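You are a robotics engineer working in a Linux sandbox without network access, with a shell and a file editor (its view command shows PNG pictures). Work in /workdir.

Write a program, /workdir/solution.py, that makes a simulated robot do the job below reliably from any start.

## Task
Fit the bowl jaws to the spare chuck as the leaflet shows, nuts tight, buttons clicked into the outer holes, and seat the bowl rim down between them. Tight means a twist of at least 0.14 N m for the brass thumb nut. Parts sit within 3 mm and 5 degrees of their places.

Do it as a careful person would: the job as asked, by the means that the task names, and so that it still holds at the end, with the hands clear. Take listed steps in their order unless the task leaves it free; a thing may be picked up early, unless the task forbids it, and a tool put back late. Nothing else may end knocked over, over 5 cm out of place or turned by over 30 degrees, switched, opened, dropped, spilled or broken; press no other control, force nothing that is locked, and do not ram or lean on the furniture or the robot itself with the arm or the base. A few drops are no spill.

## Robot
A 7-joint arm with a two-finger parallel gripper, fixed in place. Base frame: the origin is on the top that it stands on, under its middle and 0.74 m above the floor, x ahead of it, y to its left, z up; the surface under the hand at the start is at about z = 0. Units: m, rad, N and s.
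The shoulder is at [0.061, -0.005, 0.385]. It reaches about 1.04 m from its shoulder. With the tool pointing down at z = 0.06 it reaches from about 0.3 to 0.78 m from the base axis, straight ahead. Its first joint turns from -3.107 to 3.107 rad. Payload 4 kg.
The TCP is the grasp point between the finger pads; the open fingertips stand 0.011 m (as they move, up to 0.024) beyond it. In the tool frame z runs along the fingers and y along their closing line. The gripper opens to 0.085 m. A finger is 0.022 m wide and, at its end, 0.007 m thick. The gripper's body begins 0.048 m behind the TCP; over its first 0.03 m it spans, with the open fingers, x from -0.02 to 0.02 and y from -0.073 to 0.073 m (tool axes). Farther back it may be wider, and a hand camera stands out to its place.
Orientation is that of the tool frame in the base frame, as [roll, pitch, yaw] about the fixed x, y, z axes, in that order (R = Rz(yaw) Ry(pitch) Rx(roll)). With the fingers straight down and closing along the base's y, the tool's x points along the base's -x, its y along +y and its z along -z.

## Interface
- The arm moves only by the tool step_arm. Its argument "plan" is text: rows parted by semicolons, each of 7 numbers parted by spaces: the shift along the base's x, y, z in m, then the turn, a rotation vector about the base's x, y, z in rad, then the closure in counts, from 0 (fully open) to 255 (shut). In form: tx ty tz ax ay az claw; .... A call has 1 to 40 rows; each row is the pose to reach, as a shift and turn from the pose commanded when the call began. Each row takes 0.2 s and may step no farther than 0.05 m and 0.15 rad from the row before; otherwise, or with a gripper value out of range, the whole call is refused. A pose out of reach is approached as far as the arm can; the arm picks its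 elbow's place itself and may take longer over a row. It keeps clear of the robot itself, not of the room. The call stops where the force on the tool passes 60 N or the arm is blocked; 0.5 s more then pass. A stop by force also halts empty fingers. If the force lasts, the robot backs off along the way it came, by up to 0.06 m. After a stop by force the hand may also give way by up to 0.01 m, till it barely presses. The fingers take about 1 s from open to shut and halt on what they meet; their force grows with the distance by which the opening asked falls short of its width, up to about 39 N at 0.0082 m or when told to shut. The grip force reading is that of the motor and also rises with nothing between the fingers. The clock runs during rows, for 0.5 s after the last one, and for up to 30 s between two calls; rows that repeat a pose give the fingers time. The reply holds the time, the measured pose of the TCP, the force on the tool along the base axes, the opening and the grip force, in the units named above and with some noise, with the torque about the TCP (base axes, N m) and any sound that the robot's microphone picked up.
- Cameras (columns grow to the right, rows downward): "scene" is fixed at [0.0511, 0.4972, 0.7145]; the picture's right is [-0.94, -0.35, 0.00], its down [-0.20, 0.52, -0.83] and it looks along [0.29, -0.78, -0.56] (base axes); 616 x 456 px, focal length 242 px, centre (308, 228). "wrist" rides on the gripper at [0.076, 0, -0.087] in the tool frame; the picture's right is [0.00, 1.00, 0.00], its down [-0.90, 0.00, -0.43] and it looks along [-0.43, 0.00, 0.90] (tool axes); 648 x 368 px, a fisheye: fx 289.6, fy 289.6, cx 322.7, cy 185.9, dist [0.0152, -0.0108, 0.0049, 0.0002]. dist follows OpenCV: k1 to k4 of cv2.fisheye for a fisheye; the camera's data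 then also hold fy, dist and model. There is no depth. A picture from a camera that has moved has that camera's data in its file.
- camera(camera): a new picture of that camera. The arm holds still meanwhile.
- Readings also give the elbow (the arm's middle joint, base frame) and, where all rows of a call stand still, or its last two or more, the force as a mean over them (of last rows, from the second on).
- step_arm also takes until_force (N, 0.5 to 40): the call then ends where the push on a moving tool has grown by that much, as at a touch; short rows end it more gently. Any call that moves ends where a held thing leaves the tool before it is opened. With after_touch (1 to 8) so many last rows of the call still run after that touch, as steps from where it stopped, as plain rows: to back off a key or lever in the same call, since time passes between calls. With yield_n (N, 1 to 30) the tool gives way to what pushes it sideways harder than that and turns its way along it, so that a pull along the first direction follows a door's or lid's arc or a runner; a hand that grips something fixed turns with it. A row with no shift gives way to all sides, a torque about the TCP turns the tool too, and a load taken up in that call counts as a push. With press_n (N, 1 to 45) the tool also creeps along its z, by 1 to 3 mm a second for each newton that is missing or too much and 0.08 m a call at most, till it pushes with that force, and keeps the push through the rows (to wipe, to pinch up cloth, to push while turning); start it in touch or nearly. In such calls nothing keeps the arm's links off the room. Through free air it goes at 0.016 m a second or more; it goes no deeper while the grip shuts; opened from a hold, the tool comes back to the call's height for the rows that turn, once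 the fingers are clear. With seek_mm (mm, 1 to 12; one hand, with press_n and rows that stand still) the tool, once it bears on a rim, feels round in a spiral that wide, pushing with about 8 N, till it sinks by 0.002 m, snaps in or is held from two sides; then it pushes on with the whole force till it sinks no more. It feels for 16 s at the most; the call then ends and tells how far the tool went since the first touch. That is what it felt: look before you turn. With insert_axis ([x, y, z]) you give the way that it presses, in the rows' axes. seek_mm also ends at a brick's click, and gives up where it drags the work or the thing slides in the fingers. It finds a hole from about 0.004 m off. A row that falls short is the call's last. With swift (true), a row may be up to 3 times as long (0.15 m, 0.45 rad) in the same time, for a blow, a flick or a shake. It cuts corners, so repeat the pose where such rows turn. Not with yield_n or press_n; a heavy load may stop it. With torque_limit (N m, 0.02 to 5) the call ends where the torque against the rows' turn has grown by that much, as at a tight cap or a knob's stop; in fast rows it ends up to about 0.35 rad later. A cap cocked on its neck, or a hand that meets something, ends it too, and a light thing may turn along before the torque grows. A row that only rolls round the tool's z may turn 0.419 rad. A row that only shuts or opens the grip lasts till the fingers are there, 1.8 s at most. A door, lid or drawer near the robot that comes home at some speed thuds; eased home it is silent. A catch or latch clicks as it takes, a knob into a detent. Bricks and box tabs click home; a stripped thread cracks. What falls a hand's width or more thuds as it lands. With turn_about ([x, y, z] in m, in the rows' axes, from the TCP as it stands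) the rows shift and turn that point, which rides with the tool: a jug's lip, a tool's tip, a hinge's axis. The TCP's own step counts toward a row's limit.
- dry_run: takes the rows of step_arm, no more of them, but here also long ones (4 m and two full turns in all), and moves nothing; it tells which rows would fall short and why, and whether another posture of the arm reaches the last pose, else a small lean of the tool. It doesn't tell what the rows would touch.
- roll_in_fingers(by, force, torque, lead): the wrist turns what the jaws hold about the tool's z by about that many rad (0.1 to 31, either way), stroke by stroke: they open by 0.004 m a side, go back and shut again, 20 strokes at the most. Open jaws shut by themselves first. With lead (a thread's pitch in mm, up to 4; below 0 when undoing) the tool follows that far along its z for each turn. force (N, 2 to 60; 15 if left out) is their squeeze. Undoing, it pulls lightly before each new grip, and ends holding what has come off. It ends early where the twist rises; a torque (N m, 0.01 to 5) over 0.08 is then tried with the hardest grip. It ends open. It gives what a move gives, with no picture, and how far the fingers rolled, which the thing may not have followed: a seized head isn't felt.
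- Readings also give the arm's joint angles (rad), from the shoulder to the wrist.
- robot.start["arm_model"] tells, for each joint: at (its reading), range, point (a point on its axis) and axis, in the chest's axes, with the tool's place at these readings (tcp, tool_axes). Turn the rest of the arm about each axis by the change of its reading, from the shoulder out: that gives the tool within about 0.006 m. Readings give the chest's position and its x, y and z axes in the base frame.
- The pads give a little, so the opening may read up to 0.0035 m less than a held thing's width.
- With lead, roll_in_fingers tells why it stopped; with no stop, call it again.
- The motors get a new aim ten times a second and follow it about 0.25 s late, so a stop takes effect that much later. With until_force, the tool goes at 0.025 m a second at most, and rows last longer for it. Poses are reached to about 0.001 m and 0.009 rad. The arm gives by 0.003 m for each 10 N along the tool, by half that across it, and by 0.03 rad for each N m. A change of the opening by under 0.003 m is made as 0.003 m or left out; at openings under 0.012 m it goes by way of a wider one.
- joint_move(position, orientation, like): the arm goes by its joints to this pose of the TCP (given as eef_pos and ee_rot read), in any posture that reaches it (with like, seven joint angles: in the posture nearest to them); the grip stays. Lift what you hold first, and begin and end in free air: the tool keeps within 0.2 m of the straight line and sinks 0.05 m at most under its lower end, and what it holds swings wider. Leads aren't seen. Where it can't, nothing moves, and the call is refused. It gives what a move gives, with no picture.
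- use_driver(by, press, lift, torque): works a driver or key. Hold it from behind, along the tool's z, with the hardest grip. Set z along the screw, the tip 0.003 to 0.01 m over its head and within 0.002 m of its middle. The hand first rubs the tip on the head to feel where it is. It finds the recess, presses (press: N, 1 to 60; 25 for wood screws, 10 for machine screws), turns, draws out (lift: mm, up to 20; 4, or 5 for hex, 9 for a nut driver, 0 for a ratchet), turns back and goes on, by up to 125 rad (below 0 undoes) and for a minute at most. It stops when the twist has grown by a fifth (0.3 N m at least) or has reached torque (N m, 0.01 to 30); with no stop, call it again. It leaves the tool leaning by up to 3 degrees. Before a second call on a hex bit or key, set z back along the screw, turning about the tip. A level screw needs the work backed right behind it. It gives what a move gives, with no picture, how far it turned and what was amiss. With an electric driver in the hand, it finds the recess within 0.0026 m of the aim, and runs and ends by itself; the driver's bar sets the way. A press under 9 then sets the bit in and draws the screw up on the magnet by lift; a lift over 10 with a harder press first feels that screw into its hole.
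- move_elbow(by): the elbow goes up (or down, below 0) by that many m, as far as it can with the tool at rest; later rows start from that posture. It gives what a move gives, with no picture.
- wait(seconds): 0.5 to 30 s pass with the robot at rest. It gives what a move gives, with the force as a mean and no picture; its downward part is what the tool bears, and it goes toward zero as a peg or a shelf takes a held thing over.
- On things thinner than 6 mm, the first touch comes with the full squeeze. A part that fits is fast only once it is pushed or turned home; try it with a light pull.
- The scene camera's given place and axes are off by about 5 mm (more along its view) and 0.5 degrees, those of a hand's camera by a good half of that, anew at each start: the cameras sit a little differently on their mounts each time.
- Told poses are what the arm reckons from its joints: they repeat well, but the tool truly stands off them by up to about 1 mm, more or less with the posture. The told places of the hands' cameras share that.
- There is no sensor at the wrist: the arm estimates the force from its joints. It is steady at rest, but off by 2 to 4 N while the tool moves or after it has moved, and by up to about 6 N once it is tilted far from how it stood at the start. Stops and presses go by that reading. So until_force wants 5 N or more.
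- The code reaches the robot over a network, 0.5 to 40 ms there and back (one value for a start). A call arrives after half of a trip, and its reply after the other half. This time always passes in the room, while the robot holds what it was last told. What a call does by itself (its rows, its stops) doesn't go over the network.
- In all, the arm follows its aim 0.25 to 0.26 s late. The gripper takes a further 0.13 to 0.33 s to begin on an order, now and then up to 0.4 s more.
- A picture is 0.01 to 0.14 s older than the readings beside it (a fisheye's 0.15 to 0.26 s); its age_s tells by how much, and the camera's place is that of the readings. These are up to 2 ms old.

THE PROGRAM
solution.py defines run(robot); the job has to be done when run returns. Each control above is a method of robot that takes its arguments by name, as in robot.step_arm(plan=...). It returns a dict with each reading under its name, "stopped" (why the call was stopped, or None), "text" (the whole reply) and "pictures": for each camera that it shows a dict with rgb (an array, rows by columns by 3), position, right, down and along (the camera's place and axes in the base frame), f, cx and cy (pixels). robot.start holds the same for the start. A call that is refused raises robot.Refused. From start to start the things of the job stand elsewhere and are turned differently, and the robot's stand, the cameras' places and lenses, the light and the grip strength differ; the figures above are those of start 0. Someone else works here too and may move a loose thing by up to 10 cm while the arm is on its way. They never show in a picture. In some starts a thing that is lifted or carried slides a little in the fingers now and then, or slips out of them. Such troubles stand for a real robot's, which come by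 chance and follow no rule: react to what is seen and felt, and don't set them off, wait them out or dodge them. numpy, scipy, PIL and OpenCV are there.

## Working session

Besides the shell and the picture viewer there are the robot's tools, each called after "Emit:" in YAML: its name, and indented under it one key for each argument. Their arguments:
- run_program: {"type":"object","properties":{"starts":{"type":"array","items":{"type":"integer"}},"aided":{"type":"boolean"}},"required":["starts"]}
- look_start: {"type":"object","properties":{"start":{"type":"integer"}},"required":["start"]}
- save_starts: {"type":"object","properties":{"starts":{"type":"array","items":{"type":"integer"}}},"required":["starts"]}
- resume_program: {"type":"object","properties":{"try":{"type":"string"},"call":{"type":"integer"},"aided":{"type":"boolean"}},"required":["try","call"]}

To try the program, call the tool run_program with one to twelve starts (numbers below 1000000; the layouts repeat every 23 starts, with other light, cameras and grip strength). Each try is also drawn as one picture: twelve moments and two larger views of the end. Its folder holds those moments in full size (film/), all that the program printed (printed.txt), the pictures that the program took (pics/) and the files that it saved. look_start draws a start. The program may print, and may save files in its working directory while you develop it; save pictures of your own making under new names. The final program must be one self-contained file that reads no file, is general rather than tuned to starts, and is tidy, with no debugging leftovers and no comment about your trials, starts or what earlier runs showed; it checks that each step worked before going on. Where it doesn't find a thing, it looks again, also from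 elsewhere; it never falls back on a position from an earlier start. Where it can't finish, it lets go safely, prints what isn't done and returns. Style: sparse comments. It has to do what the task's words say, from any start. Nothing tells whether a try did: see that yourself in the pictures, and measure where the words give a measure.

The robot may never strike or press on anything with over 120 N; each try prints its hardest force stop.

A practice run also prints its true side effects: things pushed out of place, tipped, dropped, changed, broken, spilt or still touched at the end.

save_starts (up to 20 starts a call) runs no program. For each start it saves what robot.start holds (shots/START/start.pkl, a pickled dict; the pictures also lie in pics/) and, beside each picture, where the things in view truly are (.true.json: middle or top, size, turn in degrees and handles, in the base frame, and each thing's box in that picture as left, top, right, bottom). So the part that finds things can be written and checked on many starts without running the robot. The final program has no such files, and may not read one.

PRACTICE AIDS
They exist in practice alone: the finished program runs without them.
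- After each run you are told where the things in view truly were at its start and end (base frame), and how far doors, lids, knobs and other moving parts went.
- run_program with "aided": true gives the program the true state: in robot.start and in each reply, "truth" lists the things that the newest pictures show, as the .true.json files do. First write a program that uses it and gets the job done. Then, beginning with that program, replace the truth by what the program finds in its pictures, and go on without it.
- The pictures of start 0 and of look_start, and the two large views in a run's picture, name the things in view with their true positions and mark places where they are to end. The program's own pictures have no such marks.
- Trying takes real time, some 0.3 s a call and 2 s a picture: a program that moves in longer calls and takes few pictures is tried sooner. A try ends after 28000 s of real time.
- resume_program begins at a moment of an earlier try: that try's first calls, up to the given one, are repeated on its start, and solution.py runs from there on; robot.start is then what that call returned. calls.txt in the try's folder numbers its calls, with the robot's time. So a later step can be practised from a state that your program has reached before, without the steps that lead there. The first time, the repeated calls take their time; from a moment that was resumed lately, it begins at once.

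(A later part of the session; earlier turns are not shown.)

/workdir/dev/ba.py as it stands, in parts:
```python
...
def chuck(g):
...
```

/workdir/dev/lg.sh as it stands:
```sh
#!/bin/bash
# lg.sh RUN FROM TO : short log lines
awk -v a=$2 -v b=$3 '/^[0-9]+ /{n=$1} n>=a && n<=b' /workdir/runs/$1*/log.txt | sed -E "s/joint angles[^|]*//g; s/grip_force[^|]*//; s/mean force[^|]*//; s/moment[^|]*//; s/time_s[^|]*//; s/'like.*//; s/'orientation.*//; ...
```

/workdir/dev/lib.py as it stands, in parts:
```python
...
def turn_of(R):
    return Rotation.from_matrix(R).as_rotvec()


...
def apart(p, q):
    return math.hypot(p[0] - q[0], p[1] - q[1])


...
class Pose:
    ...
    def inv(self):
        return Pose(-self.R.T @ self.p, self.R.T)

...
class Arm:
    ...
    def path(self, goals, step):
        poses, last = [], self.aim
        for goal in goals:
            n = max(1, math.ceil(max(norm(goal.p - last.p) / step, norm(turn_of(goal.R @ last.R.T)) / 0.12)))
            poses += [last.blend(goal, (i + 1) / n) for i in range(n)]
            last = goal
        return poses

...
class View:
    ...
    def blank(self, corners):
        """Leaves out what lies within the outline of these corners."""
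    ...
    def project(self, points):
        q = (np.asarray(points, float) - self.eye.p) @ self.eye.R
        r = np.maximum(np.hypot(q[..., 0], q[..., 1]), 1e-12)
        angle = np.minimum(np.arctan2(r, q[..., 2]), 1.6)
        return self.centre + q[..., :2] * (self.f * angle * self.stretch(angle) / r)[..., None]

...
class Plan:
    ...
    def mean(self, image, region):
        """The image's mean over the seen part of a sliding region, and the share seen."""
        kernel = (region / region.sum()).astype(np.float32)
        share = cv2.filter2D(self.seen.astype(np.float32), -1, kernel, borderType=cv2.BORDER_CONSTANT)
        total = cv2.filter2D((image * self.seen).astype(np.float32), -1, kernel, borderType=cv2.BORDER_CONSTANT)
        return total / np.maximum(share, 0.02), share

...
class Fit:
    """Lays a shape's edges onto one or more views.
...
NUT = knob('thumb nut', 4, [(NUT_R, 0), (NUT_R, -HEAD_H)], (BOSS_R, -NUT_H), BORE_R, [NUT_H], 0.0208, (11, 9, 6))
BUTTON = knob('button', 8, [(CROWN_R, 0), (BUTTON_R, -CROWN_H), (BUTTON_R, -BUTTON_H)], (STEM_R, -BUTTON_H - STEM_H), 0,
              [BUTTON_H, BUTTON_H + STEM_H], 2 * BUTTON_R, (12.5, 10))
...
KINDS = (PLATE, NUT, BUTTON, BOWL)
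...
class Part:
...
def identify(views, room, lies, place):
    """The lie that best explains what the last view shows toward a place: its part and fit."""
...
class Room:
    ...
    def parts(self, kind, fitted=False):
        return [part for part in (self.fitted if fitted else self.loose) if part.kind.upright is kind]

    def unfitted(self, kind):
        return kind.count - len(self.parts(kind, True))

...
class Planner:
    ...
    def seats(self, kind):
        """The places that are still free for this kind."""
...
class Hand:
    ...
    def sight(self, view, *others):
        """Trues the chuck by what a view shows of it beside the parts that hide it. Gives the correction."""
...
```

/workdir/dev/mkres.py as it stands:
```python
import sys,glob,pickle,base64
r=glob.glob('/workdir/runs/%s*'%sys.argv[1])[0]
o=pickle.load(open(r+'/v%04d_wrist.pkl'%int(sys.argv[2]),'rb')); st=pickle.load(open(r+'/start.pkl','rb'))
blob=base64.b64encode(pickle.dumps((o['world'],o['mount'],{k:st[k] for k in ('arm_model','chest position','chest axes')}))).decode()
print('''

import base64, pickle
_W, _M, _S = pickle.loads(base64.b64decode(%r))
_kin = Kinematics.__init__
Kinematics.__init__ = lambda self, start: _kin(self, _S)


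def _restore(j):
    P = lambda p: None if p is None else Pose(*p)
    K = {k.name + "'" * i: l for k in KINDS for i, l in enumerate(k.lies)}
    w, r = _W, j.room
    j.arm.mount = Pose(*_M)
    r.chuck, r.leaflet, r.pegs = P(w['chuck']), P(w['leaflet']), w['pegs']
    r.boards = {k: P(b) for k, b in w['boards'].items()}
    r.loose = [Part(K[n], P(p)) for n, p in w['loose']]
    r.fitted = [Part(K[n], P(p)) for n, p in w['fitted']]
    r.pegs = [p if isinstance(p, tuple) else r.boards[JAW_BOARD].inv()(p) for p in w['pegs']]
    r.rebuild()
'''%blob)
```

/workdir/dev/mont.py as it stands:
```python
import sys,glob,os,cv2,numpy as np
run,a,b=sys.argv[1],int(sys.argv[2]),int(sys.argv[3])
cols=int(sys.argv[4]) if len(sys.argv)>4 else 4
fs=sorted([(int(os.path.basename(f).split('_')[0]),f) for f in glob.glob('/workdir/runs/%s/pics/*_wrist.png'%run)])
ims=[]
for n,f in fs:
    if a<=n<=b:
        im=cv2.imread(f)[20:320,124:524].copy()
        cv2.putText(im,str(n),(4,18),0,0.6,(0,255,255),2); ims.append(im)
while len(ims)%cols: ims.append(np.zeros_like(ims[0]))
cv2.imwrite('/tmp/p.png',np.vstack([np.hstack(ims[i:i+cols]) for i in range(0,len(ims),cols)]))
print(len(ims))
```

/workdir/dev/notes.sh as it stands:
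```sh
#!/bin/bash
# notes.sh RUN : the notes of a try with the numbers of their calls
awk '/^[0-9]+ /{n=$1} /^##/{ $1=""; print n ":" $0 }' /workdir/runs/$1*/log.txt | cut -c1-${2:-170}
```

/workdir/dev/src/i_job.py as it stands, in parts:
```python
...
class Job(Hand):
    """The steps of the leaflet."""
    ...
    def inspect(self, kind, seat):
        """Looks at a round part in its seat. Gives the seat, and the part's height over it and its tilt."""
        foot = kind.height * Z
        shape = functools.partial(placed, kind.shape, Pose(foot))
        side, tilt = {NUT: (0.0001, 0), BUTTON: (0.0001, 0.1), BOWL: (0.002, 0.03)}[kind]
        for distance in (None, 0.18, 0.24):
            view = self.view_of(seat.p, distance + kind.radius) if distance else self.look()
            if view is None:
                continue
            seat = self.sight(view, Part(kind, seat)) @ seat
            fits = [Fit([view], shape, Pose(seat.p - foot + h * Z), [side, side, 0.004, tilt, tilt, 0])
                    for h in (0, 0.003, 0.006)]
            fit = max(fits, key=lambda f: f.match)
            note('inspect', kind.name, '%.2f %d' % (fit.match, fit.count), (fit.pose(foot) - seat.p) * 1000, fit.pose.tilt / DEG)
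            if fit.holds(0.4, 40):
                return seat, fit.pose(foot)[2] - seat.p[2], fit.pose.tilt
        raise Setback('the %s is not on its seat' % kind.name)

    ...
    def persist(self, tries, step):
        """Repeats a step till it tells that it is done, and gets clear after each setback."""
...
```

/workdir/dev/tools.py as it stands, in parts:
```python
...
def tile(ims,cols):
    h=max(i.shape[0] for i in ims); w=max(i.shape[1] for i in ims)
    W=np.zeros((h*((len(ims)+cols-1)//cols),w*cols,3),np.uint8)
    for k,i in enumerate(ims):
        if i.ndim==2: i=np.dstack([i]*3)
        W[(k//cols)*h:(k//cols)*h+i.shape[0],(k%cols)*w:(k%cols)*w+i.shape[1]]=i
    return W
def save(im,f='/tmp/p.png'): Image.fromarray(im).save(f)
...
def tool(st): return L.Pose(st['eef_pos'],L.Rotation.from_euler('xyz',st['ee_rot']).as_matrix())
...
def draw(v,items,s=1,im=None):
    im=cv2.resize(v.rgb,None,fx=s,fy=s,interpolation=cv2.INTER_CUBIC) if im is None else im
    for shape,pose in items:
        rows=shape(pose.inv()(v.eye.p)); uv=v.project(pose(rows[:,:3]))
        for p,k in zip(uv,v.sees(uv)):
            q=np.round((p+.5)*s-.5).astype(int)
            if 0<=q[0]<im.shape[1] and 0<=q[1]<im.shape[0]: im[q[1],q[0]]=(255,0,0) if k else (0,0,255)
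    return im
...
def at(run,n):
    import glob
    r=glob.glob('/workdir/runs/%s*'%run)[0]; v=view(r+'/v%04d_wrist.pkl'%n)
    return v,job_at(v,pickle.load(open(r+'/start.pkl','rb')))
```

```bash
cd /workdir/runs && for f in 0[23]*/log.txt; do awk -v f=$(dirname $f) '/^[0-9]+ /{n=$1} /^## inspect button/{ if ($NF>4) print f, n, $0 }' $f; done
```

```text
022_start54 823 ## inspect button 0.80 74 [-1.5005  1.8321  9.6438] 8.3157
026_start119 787 ## inspect button 0.71 72 [1.3796 1.5501 2.4941] 7.309
026_start119 995 ## inspect button 0.74 72 [ 0.7566 -1.598   2.421 ] 6.1261
026_start119 1234 ## inspect button 0.51 72 [ 0.42   -4.2386  1.6586] 15.3023
026_start119 1635 ## inspect button 0.53 72 [0.3513 3.6548 4.4558] 13.2139
026_start119 1658 ## inspect button 0.58 72 [0.1086 3.5131 1.618 ] 12.6832
026_start119 1678 ## inspect button 0.17 72 [ 3.307  -3.0057  9.9055] 16.2428
026_start119 1681 ## inspect button 0.12 72 [-1.837  -3.9163  1.4   ] 15.585
026_start119 1684 ## inspect button 0.14 72 [-1.2886 -4.0069  6.3817] 15.168
026_start119 1784 ## inspect button 0.49 72 [1.3256 2.5467 3.3088] 10.2366
029_start174 805 ## inspect button 0.67 72 [ 0.7294  1.3306 -1.1806] 5.2835
029_start174 833 ## inspect button 0.62 72 [ 0.9228  1.5656 -1.6466] 6.3462
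029_start174 862 ## inspect button 0.58 72 [ 0.6704  1.7522 -2.1595] 6.5939
029_start174 938 ## inspect button 0.71 73 [-0.0601  1.2236 -1.6212] 4.2752
029_start174 966 ## inspect button 0.65 72 [ 0.6842  1.1405 -2.0748] 4.6289
029_start174 995 ## inspect button 0.56 72 [ 0.7736  1.4416 -2.1673] 5.7108
029_start174 1023 ## inspect button 0.55 73 [ 1.6909  1.7165 -1.6025] 8.5292
029_start174 1095 ## inspect button 0.60 73 [3.0862 1.1608 0.5329] 11.7676
029_start174 1124 ## inspect button 0.48 73 [ 1.8727  1.9392 -1.6666] 9.5957
029_start174 1152 ## inspect button 0.50 72 [ 1.8884  2.4331 -1.4539] 11.004
029_start174 1181 ## inspect button 0.45 73 [ 1.4898  2.2851 -2.5379] 9.717
029_start174 1252 ## inspect button 0.50 72 [ 1.1097  2.3815 -2.3775] 9.3562
029_start174 1280 ## inspect button 0.46 72 [ 1.1138  2.0275 -2.6302] 8.227
029_start174 1308 ## inspect button 0.54 72 [ 1.8874  3.1331 -2.1243] 13.123
029_start174 1336 ## inspect button 0.47 72 [ 1.9354  3.1278 -2.4805] 13.2017
029_start174 1407 ## inspect button 0.51 72 [ 0.6775  2.4029 -2.4077] 8.9053
029_start174 1436 ## inspect button 0.51 73 [ 0.8926  2.4093 -3.0849] 9.1515
029_start174 1464 ## inspect button 0.44 73 [ 1.0397  2.9508 -2.8333] 11.1807
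029_start174 1493 ## inspect button 0.50 72 [ 2.0861  3.2079 -1.9452] 13.7242
029_start174 1564 ## inspect button 0.47 73 [ 0.9775  3.9509 -3.4996] 14.6503
029_start174 1592 ## inspect button 0.49 72 [ 1.3905  4.1203 -3.5693] 15.638
029_start174 1621 ## inspect button 0.43 72 [ 2.0872  3.7406 -2.8868] 15.4254
029_start174 1650 ## inspect button 0.51 72 [ 2.5557  3.8912 -2.9405] 16.8051
029_start174 1722 ## inspect button 0.53 73 [ 1.9584  3.0253 -2.1642] 12.9089
029_start174 1751 ## inspect button 0.51 72 [ 2.4577  3.582  -2.553 ] 15.6616
029_start174 1779 ## inspect button 0.44 72 [ 2.2782  4.0084 -2.9966] 16.6077
029_start174 1807 ## inspect button 0.51 72 [ 3.3415  3.9366 -2.0553] 18.6964
029_start174 1880 ## inspect button 0.58 72 [ 2.1229  3.514  -2.6478] 14.7264
029_start174 1908 ## inspect button 0.53 72 [ 2.4139  3.3585 -2.3203] 14.8148
029_start174 1937 ## inspect button 0.44 72 [ 2.3838  4.2163 -3.0191] 17.5049
029_start174 1966 ## inspect button 0.47 72 [ 4.4245  4.1011 -1.4197] 21.997
029_start174 2039 ## inspect button 0.51 72 [ 3.3754  4.3206 -1.0847] 19.9103
029_start174 2067 ## inspect button 0.47 73 [ 2.669   4.7451 -2.5966] 19.7305
029_start174 2095 ## inspect button 0.45 73 [ 2.8218  5.0282 -3.4994] 20.921
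029_start174 2124 ## inspect button 0.40 73 [ 2.6592  4.6255 -3.6911] 19.3246
029_start174 2127 ## inspect button 0.50 72 [3.7668 1.578  8.7729] 14.6694
029_start174 2245 ## inspect button 0.53 72 [ 3.0023  3.5793 -2.6219] 16.8515
029_start174 2273 ## inspect button 0.47 73 [ 3.0872  4.4752 -2.9482] 19.7291
029_start174 2301 ## inspect button 0.48 73 [ 3.5517  3.5781 -2.5909] 18.2365
029_start174 2329 ## inspect button 0.47 73 [ 2.8584  4.7064 -3.4761] 19.994
029_start174 2403 ## inspect button 0.51 73 [ 2.1638  2.9517 -3.3201] 13.0922
029_start174 2432 ## inspect button 0.51 72 [ 2.5649  3.6372 -3.6132] 16.0144
029_start174 2460 ## inspect button 0.55 73 [ 3.6101  3.6564 -2.8259] 18.6188
029_start174 2489 ## inspect button 0.47 72 [ 4.3933  3.5915 -2.4515] 20.6504
029_start174 2614 ## inspect button 0.58 72 [0.6135 1.6609 2.5923] 6.2535
029_start174 2647 ## inspect button 0.55 73 [-0.8793  1.4321 -1.6533] 6.0111
029_start174 2782 ## inspect button 0.53 72 [ 2.5589  3.2369 -3.1759] 14.8772
029_start174 2810 ## inspect button 0.47 72 [ 2.6929  3.7281 -4.0842] 16.5869
029_start174 2839 ## inspect button 0.44 73 [ 2.9434  3.3585 -3.8481] 16.066
029_start174 2867 ## inspect button 0.46 72 [ 2.5044  4.0262 -4.2039] 17.1056
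029_start174 2940 ## inspect button 0.51 72 [ 3.3204  3.4084 -3.1533] 17.1631
029_start174 2968 ## inspect button 0.50 72 [ 2.327   3.8277 -4.8713] 16.1295
029_start174 2997 ## inspect button 0.47 73 [ 2.7834  3.5782 -4.3809] 16.3316
029_start174 3025 ## inspect button 0.44 73 [ 2.6265  4.5171 -4.5196] 18.9329
034_start624 1060 ## inspect button 0.54 72 [0.9783 1.4352 0.9863] 6.0866
034_start624 1079 ## inspect button 0.58 73 [0.0625 1.2756 0.7034] 4.3956
034_start624 1098 ## inspect button 0.50 72 [-0.0123  1.6728  0.4746] 5.8817
034_start624 1117 ## inspect button 0.60 73 [0.1584 1.2719 0.6653] 4.4217
034_start626 852 ## inspect button 0.94 72 [-1.8364  0.355   2.1159] 6.6967
034_start640 877 ## inspect button 0.63 73 [-0.6159 -1.0637 -0.7717] 4.2368
034_start640 1235 ## inspect button 0.58 73 [ 0.0653  1.4021 -0.1065] 4.8727
034_start640 1253 ## inspect button 0.63 73 [-0.0523  1.4263 -0.862 ] 4.9309
034_start640 1272 ## inspect button 0.58 72 [ 0.2728  1.6599 -0.2436] 5.8722
034_start640 1290 ## inspect button 0.60 73 [ 0.2618  1.4471 -0.5506] 5.1111
```

```bash
cd /workdir/dev && cat > t34.py <<'EOF'
import sys; sys.path.insert(0,'/workdir/dev')
from tools import *
import functools
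ims=[]
foot=L.BUTTON.height*L.Z
shape=functools.partial(L.placed,L.BUTTON.shape,L.Pose(foot))
for run,ns in (('034_start624',(1060,1079,1098,1117)),('034_start640',(1235,1253,1272,1290)),('034_start626',(852,)),('041_start189',(100,117))):
  for n in ns:
    v,j=at(run,n)
    seat=min(j.planner.seats(L.BUTTON),key=lambda s:L.apart(s.p,v.tool.p))
    seat=j.sight(v,L.Part(L.BUTTON,seat))@seat
    plate=min(j.room.parts(L.PLATE,True),key=lambda p:L.apart(p.middle,seat.p))
    import copy
    w=copy.copy(v); w.clear=v.clear.copy()
    for part in j.room.fitted+[L.Part(L.BUTTON,seat)]:
        if part.kind.upright is not L.PLATE: w.blank(part.pose(part.kind.hull[part.kind.hull[:,2]>-part.kind.height-L.MM]))
    pf=L.Fit([w],L.deck_shape,plate.pose,[0.001,0.001,0,0,0,0.03],(3,2,1.5))
    ch=pf.pose@plate.pose.inv()
    print(run,n,'plate %.2f %d'%(pf.match,pf.count),((ch@seat).p-seat.p)*1000,L.turn_of(ch.R)[2]/L.DEG)
    for name,s,side in (('old',seat,0.0001),('plate',ch@seat,0.0001),('free',seat,0.0005)):
        fits=[L.Fit([v],shape,L.Pose(s.p-foot+h*L.Z),[side,side,0.004,0.1,0.1,0]) for h in (0,0.003,0.006)]
        f=max(fits,key=lambda f:f.match)
        print('   ',name,'%.2f %d'%(f.match,f.count),(f.pose.p-seat.p+foot)*1000,(L.turn_of(f.pose.R)/L.DEG).round(1), round(f.pose.tilt/L.DEG,1))
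    uv=v.project(seat.p-0.005*L.Z).astype(int)
    im=draw(v,[(shape,L.Pose(seat.p-foot)),(L.deck_shape,plate.pose)],3)
    x,y=np.clip(uv,[60,60],[580,300])*3
    ims.append(im[y-170:y+150,x-160:x+160])
save(tile(ims,4))
EOF
python3 t34.py | grep -v "^sight"
```

```text
034_start624 1060 plate 1.00 1 [-0.0786  0.3979  0.    ] -4.0542492953012305e-05
    old 0.54 72 [0.0129 0.0402 1.0765] [-5.   3.5 -0. ] 6.1
    plate 0.67 73 [-0.0547  0.4619  0.9356] [-2.9  3.4 -0. ] 4.4
    free 0.89 72 [0.2123 0.8889 1.166 ] [-0.4  2.7  0. ] 2.8
034_start624 1079 plate 0.00 0 [-0. -0.  0.] 0.0
    old 0.58 73 [0.0172 0.0502 0.7504] [-4.4  0.2 -0. ] 4.4
    plate 0.58 73 [0.0172 0.0502 0.7504] [-4.4  0.2 -0. ] 4.4
    free 0.88 72 [0.0966 0.8619 0.7672] [-0.3 -0.4 -0. ] 0.5
034_start624 1098 plate 0.00 0 [-0. -0.  0.] 0.0
    old 0.50 72 [0.0102 0.0334 0.5589] [-5.9 -0.1 -0. ] 5.9
    plate 0.50 72 [0.0102 0.0334 0.5589] [-5.9 -0.1 -0. ] 5.9
    free 0.88 72 [0.2061 1.002  0.841 ] [-0.5 -0.2 -0. ] 0.6
034_start624 1117 plate 0.00 0 [-0. -0.  0.] 0.0
    old 0.60 73 [0.0234 0.0457 0.7129] [-4.4  0.5 -0. ] 4.4
    plate 0.60 73 [0.0234 0.0457 0.7129] [-4.4  0.5 -0. ] 4.4
    free 0.89 72 [0.2597 0.7795 0.8622] [-0.4 -0.4 -0. ] 0.6
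034_start640 1235 plate 0.00 0 [-0.  0.  0.] 0.0
    old 0.58 73 [ 0.004   0.0445 -0.0487] [-4.9  0.2  0.1] 4.9
    plate 0.58 73 [ 0.004   0.0445 -0.0487] [-4.9  0.2  0.1] 4.9
    free 0.86 72 [0.5615 0.9215 0.4909] [ 0.  -0.5 -0. ] 0.5
034_start640 1253 plate 0.00 0 [-0.  0.  0.] 0.0
    old 0.63 73 [-0.0001  0.052  -0.8028] [-4.9 -0.2  0. ] 4.9
    plate 0.63 73 [-0.0001  0.052  -0.8028] [-4.9 -0.2  0. ] 4.9
    free 0.92 72 [0.5903 0.9897 0.0174] [-0.7 -0.6 -0. ] 0.9
034_start640 1272 plate 0.00 0 [-0.  0.  0.] 0.0
    old 0.58 72 [ 0.0067  0.0448 -0.1596] [-5.8  1.   0. ] 5.9
    plate 0.58 72 [ 0.0067  0.0448 -0.1596] [-5.8  1.   0. ] 5.9
    free 0.90 72 [0.5354 1.034  0.2222] [-0.7 -0.4 -0. ] 0.8
034_start640 1290 plate 0.00 0 [-0.  0.  0.] 0.0
    old 0.60 73 [ 0.0019  0.0456 -0.487 ] [-5.   0.9  0. ] 5.1
    plate 0.60 73 [ 0.0019  0.0456 -0.487 ] [-5.   0.9  0. ] 5.1
    free 0.92 72 [ 0.6508  1.022  -0.2297] [-0.  -1.1  0. ] 1.2
034_start626 852 plate 0.97 40 [ 0.1351 -0.023   0.    ] 0.12722844287458746
    old 0.94 72 [-0.0217 -0.0784  2.225 ] [-1.6 -6.5  0. ] 6.7
    plate 0.93 72 [ 0.0955 -0.1131  2.4288] [-1.4 -6.5  0.1] 6.6
    free 0.94 72 [ 0.1208 -0.3286  2.6663] [-2.  -5.8  0. ] 6.2
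041_start189 100 plate 0.98 46 [ 1.0417 -0.3135  0.    ] 0.13136641682595548
    old 0.86 72 [ 0.0199 -0.0482 -2.3207] [-2.9 -4.6 -0. ] 5.4
    plate 0.90 72 [ 1.0441 -0.3752 -0.2014] [-1.1 -3.  -0. ] 3.2
    free 0.92 72 [ 0.8429 -0.4908 -0.3928] [-1.9 -2.6 -0. ] 3.2
041_start189 117 plate 1.00 59 [ 0.9831 -0.3784  0.    ] 0.35589766077521584
    old 0.81 72 [ 0.0438  0.0028 -3.2131] [-2.9 -5.4  0. ] 6.1
    plate 0.88 72 [ 0.9966 -0.4057 -0.752 ] [-0.2 -3.3 -0. ] 3.3
    free 0.85 72 [ 0.8399 -0.3445 -1.0629] [-0.3 -3.4 -0. ] 3.4
```

View /tmp/p.png

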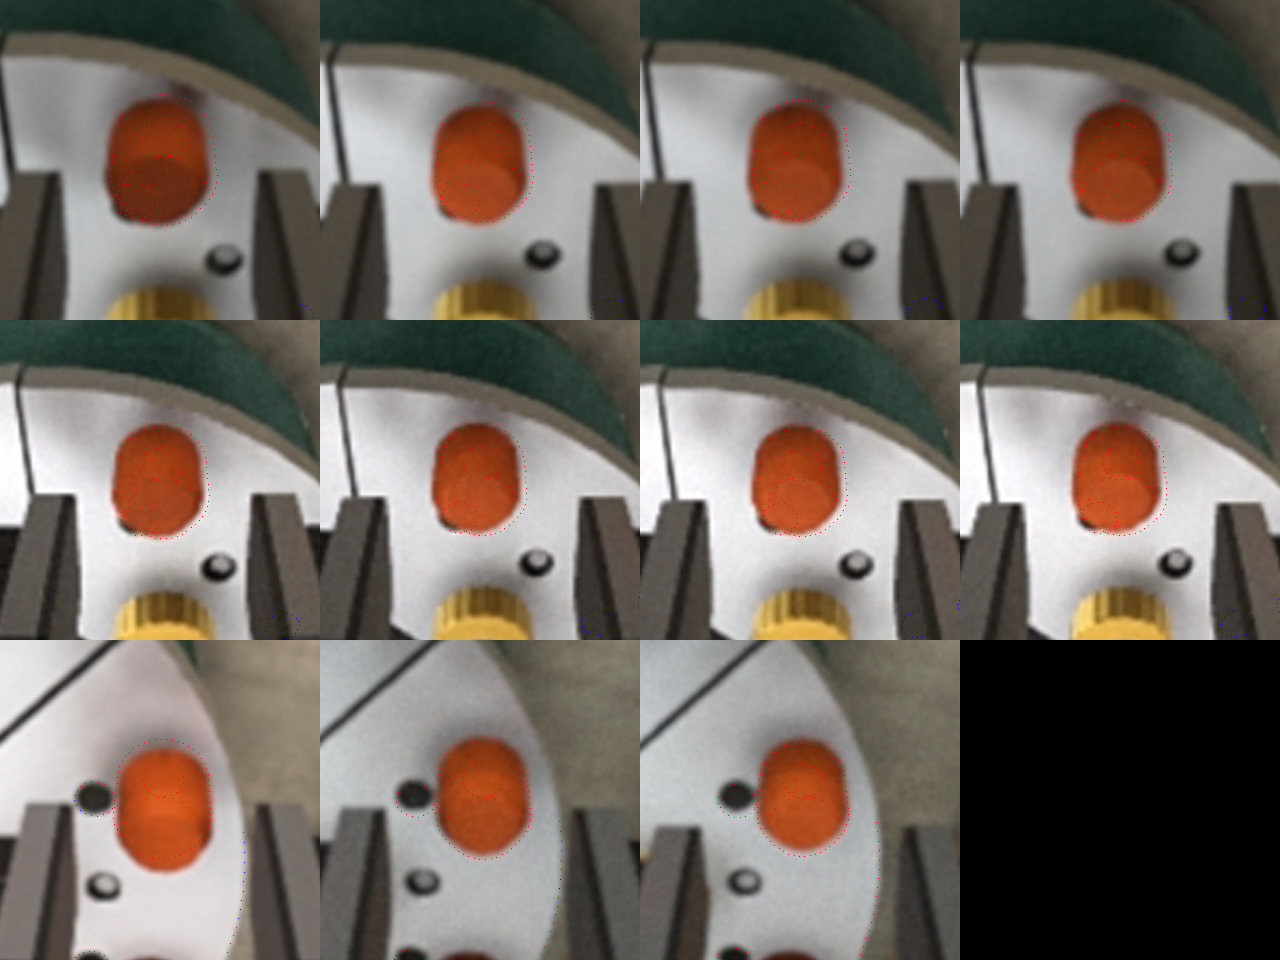

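```bash
cd /workdir/dev && cat > t35.py <<'EOF'
import sys; sys.path.insert(0,'/workdir/dev')
from tools import *
import functools,re,os
L.note=lambda *a:None
foot=L.BUTTON.height*L.Z
shape=functools.partial(L.placed,L.BUTTON.shape,L.Pose(foot))
R=[]
for f in sorted(glob.glob('/workdir/runs/03[3-9]*/log.txt')+glob.glob('/workdir/runs/029*/log.txt')):
    run=f.split('/')[-2]
    if run=='029_start174': continue
    n=0;ns=[]
    for l in open(f):
        m=re.match(r'(\d+) ',l)
        if m: n=int(m.group(1))
        if l.startswith('## inspect button'): ns.append(n)
    for n in ns:
        try: v,j=at(run,n)
        except Exception as e: continue
        seat=min(j.planner.seats(L.BUTTON),key=lambda s:L.apart(s.p,v.tool.p))
        seat=j.sight(v,L.Part(L.BUTTON,seat))@seat
        row=[]
        for side in (0.0001,0.0003,0.0005):
            fits=[L.Fit([v],shape,L.Pose(seat.p-foot+h*L.Z),[side,side,0.004,0.1,0.1,0]) for h in (0,0.003,0.006)]
            g=max(fits,key=lambda f:f.match)
            row+=[g.match,(g.pose(foot)[2]-seat.p[2])*1000,g.pose.tilt/L.DEG]
        R.append(row)
        if max(row[1::3])>1.4 or max(row[2::3])>3.5: print(run,n,np.round(row,2))
R=np.array(R); print(len(R))
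for k in range(3): print(np.percentile(R[:,3*k+1],[0,5,50,90,95]).round(2),np.percentile(R[:,3*k+2],[50,75,90,95,99]).round(2), np.mean((R[:,3*k+1]<1.5)&(R[:,3*k+2]<2.5)))
EOF
python3 t35.py
```

```text
034_start624 696 [0.71 0.48 3.61 0.94 0.51 0.37 0.94 0.7  0.09]
034_start624 957 [0.96 5.38 0.56 0.97 5.61 0.76 0.97 5.79 0.79]
034_start624 1060 [0.54 0.99 6.09 0.88 1.13 2.87 0.89 1.15 2.76]
034_start624 1079 [0.58 0.7  4.4  0.88 0.91 0.65 0.88 0.77 0.54]
034_start624 1098 [0.5  0.47 5.88 0.86 0.92 0.88 0.88 0.84 0.57]
034_start624 1117 [0.6  0.67 4.42 0.89 0.83 0.75 0.89 0.86 0.56]
034_start626 852 [0.94 2.12 6.7  0.94 2.38 6.32 0.94 2.57 6.19]
034_start630 914 [0.9  5.14 0.9  0.93 5.43 0.61 0.93 5.65 0.6 ]
034_start630 1063 [ 0.68 -0.19  3.51  0.93  0.    0.66  0.93  0.24  0.44]
034_start640 877 [ 0.63 -0.77  4.24  0.85 -0.12  1.16  0.88  0.56  0.09]
034_start640 1128 [ 0.66 -0.25  3.6   0.9   0.41  0.66  0.9   0.74  0.85]
034_start640 1235 [ 0.58 -0.11  4.87  0.86 -0.21  1.    0.86  0.49  0.46]
034_start640 1253 [ 0.63 -0.86  4.93  0.85 -0.66  2.53  0.92  0.02  0.9 ]
034_start640 1272 [ 0.58 -0.24  5.87  0.9  -0.35  1.92  0.9   0.22  0.84]
034_start640 1290 [ 0.6  -0.55  5.11  0.88 -0.75  1.3   0.92 -0.23  1.15]
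034_start640 1371 [ 0.7  -2.06  3.63  0.78 -2.21  3.62  0.9  -1.06  1.94]
034_start644 567 [0.88 1.6  2.21 0.9  1.49 1.15 0.89 1.37 0.9 ]
034_start644 585 [0.94 1.4  0.25 0.96 1.38 0.27 0.96 1.44 0.36]
038_start189 5 [0.74 2.14 3.24 0.72 2.31 2.74 0.83 4.06 5.56]
172
[-2.06 -1.04 -0.17  0.32  0.68] [1.33 1.96 3.14 4.31 5.94] 0.813953488372093
[-2.21 -0.68  0.11  0.61  0.92] [0.94 1.36 1.64 1.94 3.09] 0.9593023255813954
[-1.06 -0.26  0.44  0.86  1.13] [0.74 1.1  1.32 1.46 3.57] 0.9709302325581395
```

```bash
cd /workdir/dev && sed -i 's/BUTTON: (0.0001, 0.1)/BUTTON: (0.0004, 0.1)/' src/i_job.py && grep -n "0.0004, 0.1" src/i_job.py && python3 mkres.py 034_start632 516 > ex25.py && cat >> ex25.py <<'EOF'


def _do(self):
    _restore(self)
    self.arm.claw = 0
    self.last_seen = self.room.chuck.p
    print([len(self.room.parts(k, True)) for k in KINDS], [len(self.room.parts(k)) for k in KINDS])
    while self.room.unfitted(NUT):
        self.persist(5, self.advance)


Job.do = _do
EOF
./build.sh ex25.py && echo ok
```

```text
102:        side, tilt = {NUT: (0.0001, 0), BUTTON: (0.0004, 0.1), BOWL: (0.002, 0.03)}[kind]
ok
```

Emit:
resume_program:
  try: "034_start632"
  call: 512

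```text
start 632: the program ran to its end; ended at 1980 s after 314 calls; force stops 0; side effects: none; picture: runs/042_start632/film.png
truly, at the start (base frame, m): spare chuck middle [0.51, -0.046, 0.051], turned 149.0 degrees; jaw plate middle [0.751, -0.285, 0.023], turned 135.0 degrees; jaw plate middle [0.655, -0.189, 0.023], turned 135.0 degrees; jaw plate middle [0.596, -0.407, 0.005], turned -39.0 degrees; jaw plate middle [0.584, -0.26, 0.023], turned 135.0 degrees; turned bowl middle [0.304, 0.055, 0.046], turned 136.0 degrees; rubber button middle [0.469, 0.117, 0.022], turned 136.0 degrees; rubber button middle [0.433, 0.152, 0.022], turned 136.0 degrees; rubber button middle [0.397, 0.187, 0.022], turned 136.0 degrees; rubber button middle [0.361, 0.222, 0.022], turned 136.0 degrees; brass thumb nut middle [0.739, -0.159, 0.025], turned 135.0 degrees; rubber button middle [0.434, 0.082, 0.022], turned 136.0 degrees; rubber button middle [0.398, 0.116, 0.022], turned 136.0 degrees; brass thumb nut middle [0.697, -0.117, 0.025], turned 135.0 degrees; rubber button middle [0.362, 0.151, 0.022], turned 136.0 degrees; rubber button middle [0.326, 0.186, 0.022], turned 136.0 degrees
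truly, at the end (base frame, m): spare chuck middle [0.51, -0.046, 0.051], turned 148.0 degrees; jaw plate middle [0.551, -0.071, 0.085], turned -122.0 degrees; jaw plate middle [0.47, -0.022, 0.085], turned -122.0 degrees; jaw plate middle [0.536, -0.006, 0.085], turned -32.0 degrees; jaw plate middle [0.486, -0.087, 0.085], turned 149.0 degrees; turned bowl middle [0.304, 0.055, 0.046], turned 136.0 degrees; brass thumb nut middle [0.512, -0.091, 0.021], turned -88.0 degrees; rubber button middle [0.469, 0.117, 0.022], turned 136.0 degrees; rubber button middle [0.433, 0.152, 0.022], turned 136.0 degrees; brass thumb nut middle [0.493, -0.075, 0.097], turned 128.0 degrees; rubber button middle [0.397, 0.187, 0.022], turned 136.0 degrees; rubber button middle [0.361, 0.222, 0.022], turned 136.0 degrees; brass thumb nut middle [0.482, -0.029, 0.097], turned 166.0 degrees; rubber button middle [0.434, 0.082, 0.022], turned 136.0 degrees; rubber button middle [0.398, 0.116, 0.022], turned 136.0 degrees; brass thumb nut middle [0.528, -0.018, 0.097], turned -133.0 degrees
[0] [4, 3, 0, 0] [0, 0, 8, 1]
[64] Trying again: the fingers did not take the thumb nut.
[81] Trying again: a thumb nut is not where it was.
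[157] Trying again: a thumb nut is not where it was.
[234] Trying again: a thumb nut is not where it was.
[308] Trying again: a thumb nut is not where it was.
[311] Stopped: a thumb nut is not where it was. Not fitted: 1 x thumb nut, 8 x button, 1 x bowl.
```

```bash
cd /workdir/dev && ./notes.sh 042_start632 | grep -v board | head -50; ./lg.sh 042_start632 44 84 200; python3 mont.py 042_start632 40 90 3
```

```text
: [4, 3, 0, 0] [0, 0, 8, 1]
3: sight 1.00 453 [-0.0073 0.4616]
3: search [0]
6: sight 1.00 40 [-0.1606 -0.1776]
6: search [0]
9: sight 0.96 326 [ 0.0737 -0.3128]
9: search [0]
12: sight 0.96 432 [-0.2136 0.289 ]
12: search [0]
15: sight 1.00 56 [-0.1771 0.1413]
15: search [0]
18: search [0]
21: search [0]
24: search [0]
27: search [0]
30: search [0]
33: sight 0.99 456 [0.3449 0.0383]
33: search [0]
36: sight 1.00 40 [-0.1766 -0.1572]
36: search [0]
39: sight 0.96 324 [0.3506 0.1928]
39: search [0]
42: sight 0.96 435 [-0.4027 -0.3375]
42: search [0]
45: sight 0.98 57 [-0.1775 0.2111]
45: search [0]
49: search [1]
58: located thumb nut 0 [ 0.5114 -0.106 0.028 ]
58: grip 0.0208 55.0 6.2949 False
64: Trying again: the fingers did not take the thumb nut.
68: search [0]
68: search [0]
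68: search [0]
68: search [0]
71: search [0]
74: search [1]
81: Trying again: a thumb nut is not where it was.
87: sight 0.97 507 [0.5457 0.297 ]
87: search [0]
90: search [0]
93: sight 0.98 330 [ 0.1457 -0.0125]
93: search [0]
96: sight 0.94 381 [-0.3106 0.0384]
96: search [0]
99: search [0]
102: search [0]
105: search [0]
108: search [0]
111: search [0]
114: search [0]
45 camera wrist
## board 0.00 0.00 0 [0. 0.]
## board 0.87 0.87 67 [-0.3179 -0.82 ]
## sight 0.98 57 [-0.1775 0.2111]
## search [0]
46 joint_move {'position': [0.6036, -0.0980, 0.13], -> p: [0.6038, -0.0978, 0.1301] ee_rot: [3.138, 0.639, -0.888] F: [-1.9, -1.3, 0.3] g: 0.03 
47 joint_move {'position': [0.6036, -0.0980, 0.1208], -> p: [0.6034, -0.0977, 0.1206] ee_rot: [3.136, 0.639, -0.888] F: [-0.2, -1.4, 2.4] g: 0.03 
49 camera wrist
## board 0.09 0.13 55 [ 2.2614 -2.8911]
## board 0.89 0.97 35 [-0.1227 -0.8016]
## search [1]
50 step_arm {'rows': (3, ' 0 0 0 0 0 0 90')} -> p: [0.6035, -0.0977, 0.1209] ee_rot: [3.136, 0.639, -0.888] F: [-0.2, -1.5, 2.5] g: 0.0547 
51 joint_move {'position': [0.6035, -0.0977, 0.13], -> p: [0.6038, -0.098, 0.1299] ee_rot: [3.138, 0.639, -0.888] F: [0.1, 0.6, 2.5] g: 0.0547 
52 joint_move {'position': [0.5015, -0.1973, 0.13], -> p: [0.502, -0.1975, 0.1303] ee_rot: [3.138, 0.799, -1.803] F: [1.1, 1.3, 1.9] g: 0.0547 
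53 joint_move {'position': [0.5015, -0.1973, 0.1254], -> p: [0.5021, -0.1973, 0.1255] ee_rot: [3.138, 0.799, -1.801] F: [0.0, -0.5, 2.7] g: 0.0547 
55 camera wrist
56 joint_move {'position': [0.4912, -0.1831, 0.0583], -> p: [0.4912, -0.1833, 0.0584] ee_rot: [-3.136, -0.957, 1.323] F: [-0.3, 1.0, 1.9] g: 0.0547 
58 camera wrist
## located thumb nut 0 [ 0.5114 -0.106 0.028 ]
## grip 0.0208 55.0 6.2949 False
59 step_arm {'rows': (3, ' 0 0 0 0 0 0 158')} -> p: [0.4912, -0.1833, 0.0584] ee_rot: [-3.136, -0.957, 1.323] F: [-0.1, 1.0, 1.9] g: 0.0319 
60 joint_move {'position': [0.5113, -0.1512, 0.0585], -> p: [0.5114, -0.151, 0.0585] ee_rot: [-3.138, -0.957, 1.571] F: [1.3, -1.9, 2.5] g: 0.0319 
61 step_arm {'rows': (3, ' 0 0 0 0 0 0 158')} -> p: [0.5113, -0.1512, 0.0585] ee_rot: [-3.138, -0.957, 1.569] F: [0.9, -1.3, 2.5] g: 0.0319 
62 step_arm {'rows': (4, ' 0 0.0106 -0.0074 0 0 0 158')} -> p: [0.5112, -0.1409, 0.0515] ee_rot: [-3.136, -0.956, 1.567] F: [-1.4, 0.5, 4.1] g: 0.0319 
63 step_arm {'until_force': 8, 'rows': (6, ' 0 0.0180 -0.0126 0 0 0 158')} -> p: [0.5116, -0.1228, 0.0385] ee_rot: [-3.136, -0.957, 1.569] F: [-1.3, -1.3, 2.3] g: 0.0319 
64 step_arm {'rows': (3, ' 0 0 0 0 0 0 255')} -> p: [0.5116, -0.1228, 0.0383] ee_rot: [-3.136, -0.957, 1.567] F: [-0.2, -1.6, 1.5] g: 0.0 
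## Trying again: the fingers did not take the thumb nut.
66 step_arm {'rows': (3, ' 0 0 0 0 0 0 165')} -> p: [0.5117, -0.1228, 0.0383] ee_rot: [-3.136, -0.957, 1.569] F: [-0.2, -1.7, 1.5] g: 0.03 
67 step_arm {'rows': (5, ' 0 0 0.0400 0 0 0 165')} -> p: [0.5092, -0.1249, 0.0709] ee_rot: [-3.133, -0.95, 1.562] F: [-0.6, -3.5, -15.7] g: 0.0295 
68 step_arm {'rows': (3, ' 0 0 0 0 0 0 0')} -> p: [0.5092, -0.1253, 0.0697] ee_rot: [-3.133, -0.951, 1.564] F: [-2.1, -0.3, 0.7] g: 0.0847 
## search [0]
## search [0]
## search [0]
## search [0]
69 joint_move {'position': [0.4572, -0.2770, 0.1928], -> p: [0.4575, -0.2777, 0.1936] ee_rot: [3.14, -0.321, 1.045] F: [0.7, 0.8, -0.4] g: 0.0852 
71 camera wrist
## board 1.00 1.00 51 [ 0.6222 -0.0226]
## board 1.00 1.00 86 [ 0.7987 -0.0738]
## search [0]
72 joint_move {'position': [0.6506, -0.2652, 0.2128], -> p: [0.6507, -0.2649, 0.2124] ee_rot: [-3.142, -0.316, 0.41] F: [-2.3, -0.3, 1.5] g: 0.0847 
74 camera wrist
## board 0.62 0.65 51 [0.3632 0.1145]
## board 0.78 0.70 113 [-0.3474 0.1026]
## search [1]
75 step_arm {'rows': (3, ' 0 0 0 0 0 0 0')} -> p: [0.6506, -0.265, 0.2128] ee_rot: [-3.142, -0.318, 0.41] F: [-2.2, -0.3, 1.5] g: 0.0852 
76 joint_move {'position': [0.4950, -0.1817, 0.1254], -> p: [0.4953, -0.1822, 0.1259] ee_rot: [3.14, 0.8, -1.768] F: [-0.9, -1.0, 0.8] g: 0.0852 
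78 camera wrist
79 joint_move {'position': [0.4923, -0.1738, 0.0651], -> p: [0.492, -0.1738, 0.0652] ee_rot: [3.141, -0.963, 1.347] F: [-1.0, -1.3, 0.8] g: 0.0852 
81 camera wrist
## Trying again: a thumb nut is not where it was.
83 step_arm {'rows': (3, ' 0 0 0 0 0 0 0')} -> p: [0.492, -0.1738, 0.0652] ee_rot: [-3.14, -0.963, 1.347] F: [-0.9, -1.2, 0.8] g: 0.0852 
84 step_arm {'rows': (5, ' 0 0 0.0400 0 0 0 0')} -> p: [0.4921, -0.1737, 0.1054] ee_rot: [-3.14, -0.963, 1.347] F: [-2.6, -2.2, -0.6] g: 0.0852 Traceback (most recent call last):
  File "/workdir/dev/mont.py", line 11, in <module>
    cv2.imwrite('/tmp/p.png',np.vstack([np.hstack(ims[i:i+cols]) for i in range(0,len(ims),cols)]))
                             ~~~~~~~~~^^^^^^^^^^^^^^^^^^^^^^^^^^^^^^^^^^^^^^^^^^^^^^^^^^^^^^^^^^^^
    return _nx.concatenate(arrs, 0, dtype=dtype, casting=casting)
           ~~~~~~~~~~~~~~~^^^^^^^^^^^^^^^^^^^^^^^^^^^^^^^^^^^^^^^
ValueError: need at least one array to concatenate
```

View /tmp/p.png

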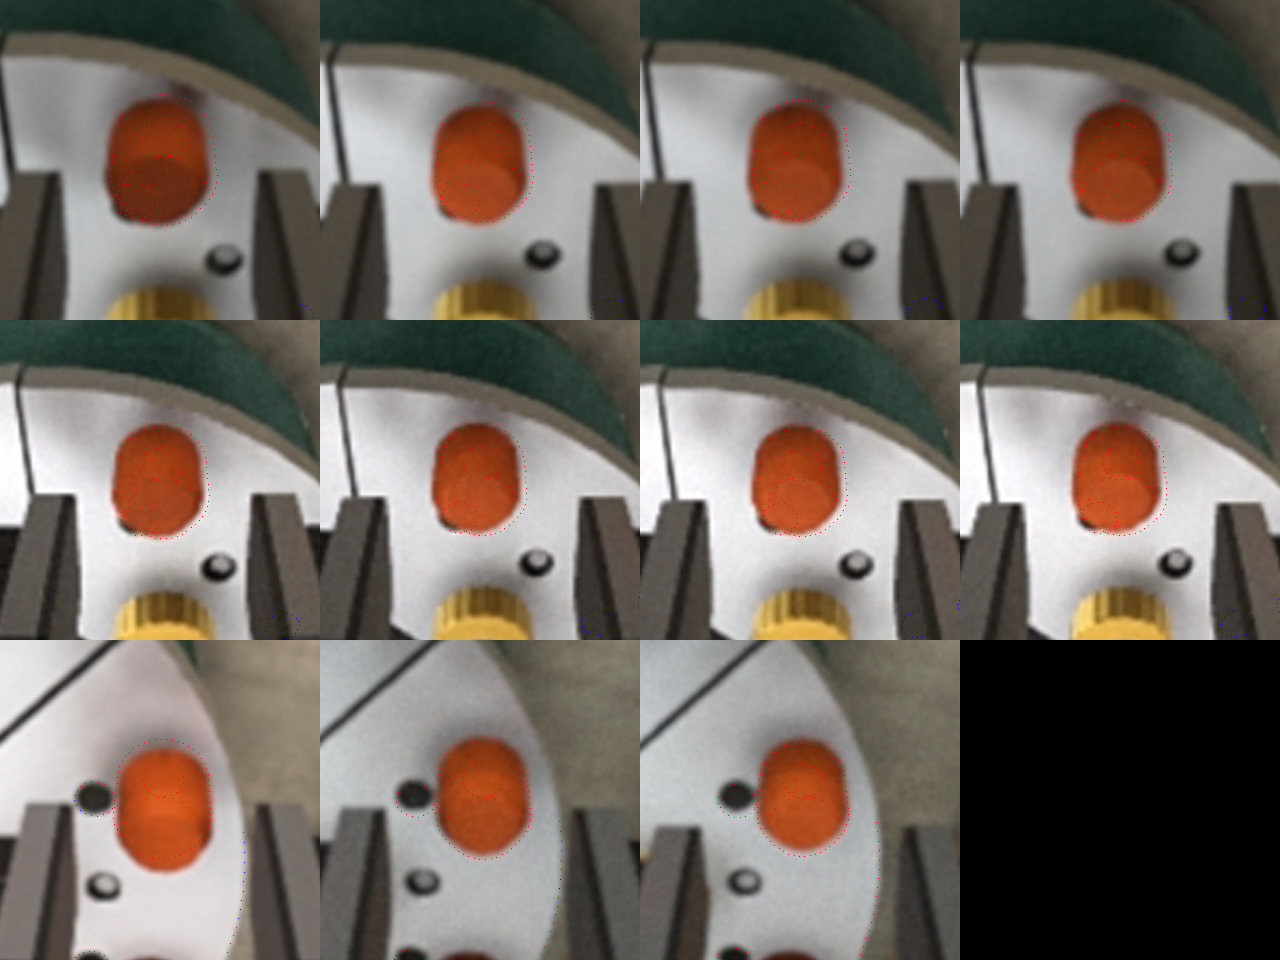

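```bash
cd /workdir/dev && cat > /tmp/v.py <<'EOF'
import sys; sys.path.insert(0,'/workdir/dev')
from tools import *
ims=[]
for n in (49,55,58,74,78,81):
    v,j=at('042_start632',n)
    p=[0.5114,-0.106,0.028] if n<60 else [0.512,-0.091,0.028]
    uv=v.project(np.array(p)).astype(int)
    im=draw(v,[(L.NUT.shape,L.Pose(p))],3)
    x,y=np.clip(uv,[70,70],[570,290])*3
    ims.append(im[y-200:y+200,x-200:x+200])
    print(n,v.eye.p, [ (q.kind.upright.lies.index(q.kind),q.middle) for q in j.room.parts(L.NUT)])
save(tile(ims,3))
EOF
python3 /tmp/v.py
```

```text
49 [ 0.6743 -0.1847  0.1476] []
55 [ 0.4759 -0.3093  0.134 ] [(1, array([ 0.5208, -0.1068,  0.0348]))]
58 [ 0.4847 -0.212   0.1699] [(0, array([ 0.5104, -0.1112,  0.028 ]))]
74 [ 0.69   -0.2482  0.32  ] []
78 [ 0.473  -0.295   0.1342] [(1, array([ 0.5116, -0.0906,  0.0348]))]
81 [ 0.4857 -0.2033  0.1765] [(1, array([ 0.51  , -0.1016,  0.0348]))]
```

View /tmp/p.png

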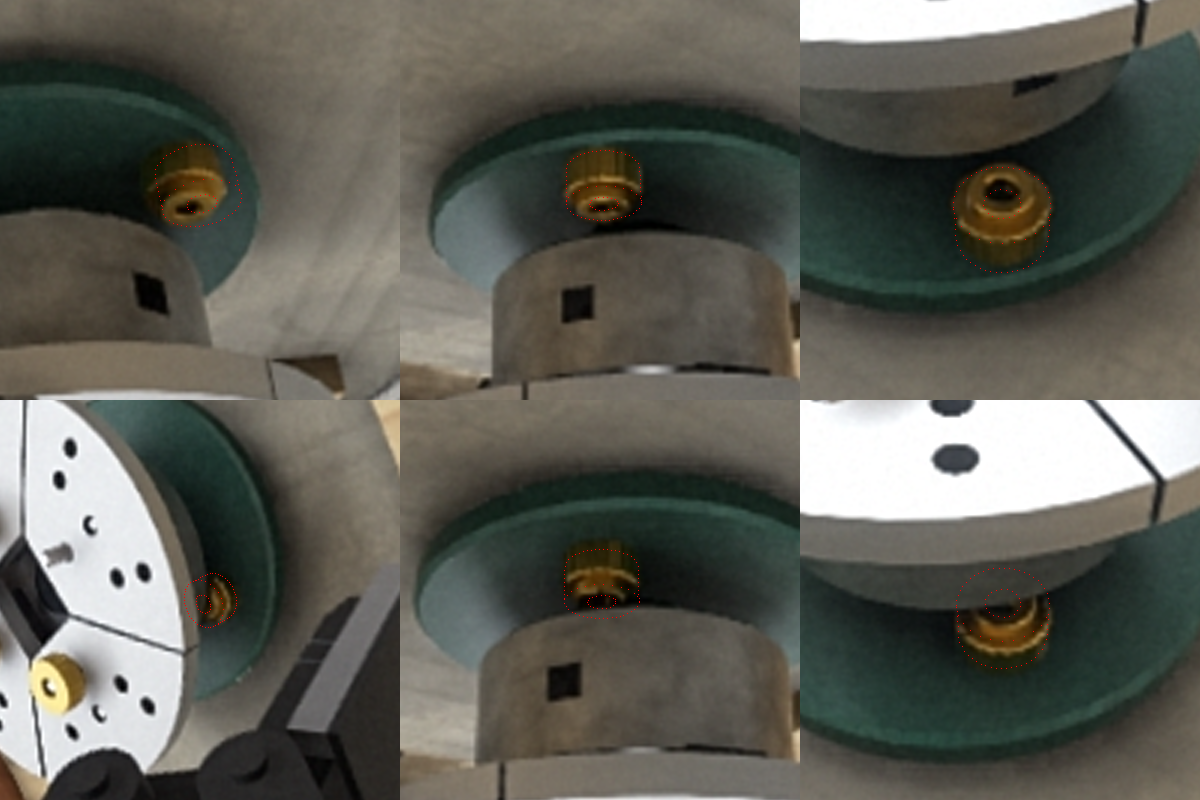

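```bash
cd /workdir/dev && cat > /tmp/v.py <<'EOF'
import sys; sys.path.insert(0,'/workdir/dev')
from tools import *
ims=[]
vs={n:at('042_start632',n) for n in (49,55,58)}
room=vs[58][1].room
print(room.chuck.p)
for group in ((49,),(55,),(58,),(55,58),(49,55,58)):
    views=[vs[n][0] for n in group]
    for k,lie in enumerate(L.NUT.lies):
        part,fit=L.identify(views,room,[lie],np.array([0.512,-0.102,0.021]))
        print(group,k,'%.2f %d'%(fit.match,fit.count),part.middle)
        if len(group)==2 and k!=1:
          for v in views:
            uv=v.project(part.middle).astype(int)
            im=draw(v,[(lie.shape,part.pose)],7)
            x,y=np.clip(uv,[70,70],[570,290])*7
            ims.append(im[y-200:y+200,x-200:x+200])
save(tile(ims,2))
EOF
python3 /tmp/v.py
```

```text
[ 0.5096 -0.0464  0.    ]
(49,) 0 0.35 92 [ 0.5181 -0.1052  0.028 ]
(49,) 1 0.37 123 [ 0.5176 -0.1048  0.0348]
(49,) 2 0.39 122 [ 0.5132 -0.1032  0.028 ]
(55,) 0 0.63 93 [ 0.5104 -0.1112  0.028 ]
(55,) 1 0.55 103 [ 0.5108 -0.1124  0.0348]
(55,) 2 0.58 123 [ 0.5117 -0.105   0.028 ]
(58,) 0 0.51 93 [ 0.5115 -0.1056  0.028 ]
(58,) 1 0.48 103 [ 0.5118 -0.1007  0.0348]
(58,) 2 0.41 123 [ 0.5121 -0.1043  0.028 ]
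(55, 58) 0 0.47 186 [ 0.5113 -0.1062  0.028 ]
(55, 58) 1 0.41 206 [ 0.5117 -0.1009  0.0348]
(55, 58) 2 0.48 246 [ 0.5118 -0.1047  0.028 ]
(49, 55, 58) 0 0.41 278 [ 0.5113 -0.1063  0.028 ]
(49, 55, 58) 1 0.39 299 [ 0.5117 -0.1008  0.0348]
(49, 55, 58) 2 0.43 368 [ 0.5122 -0.1042  0.028 ]
```

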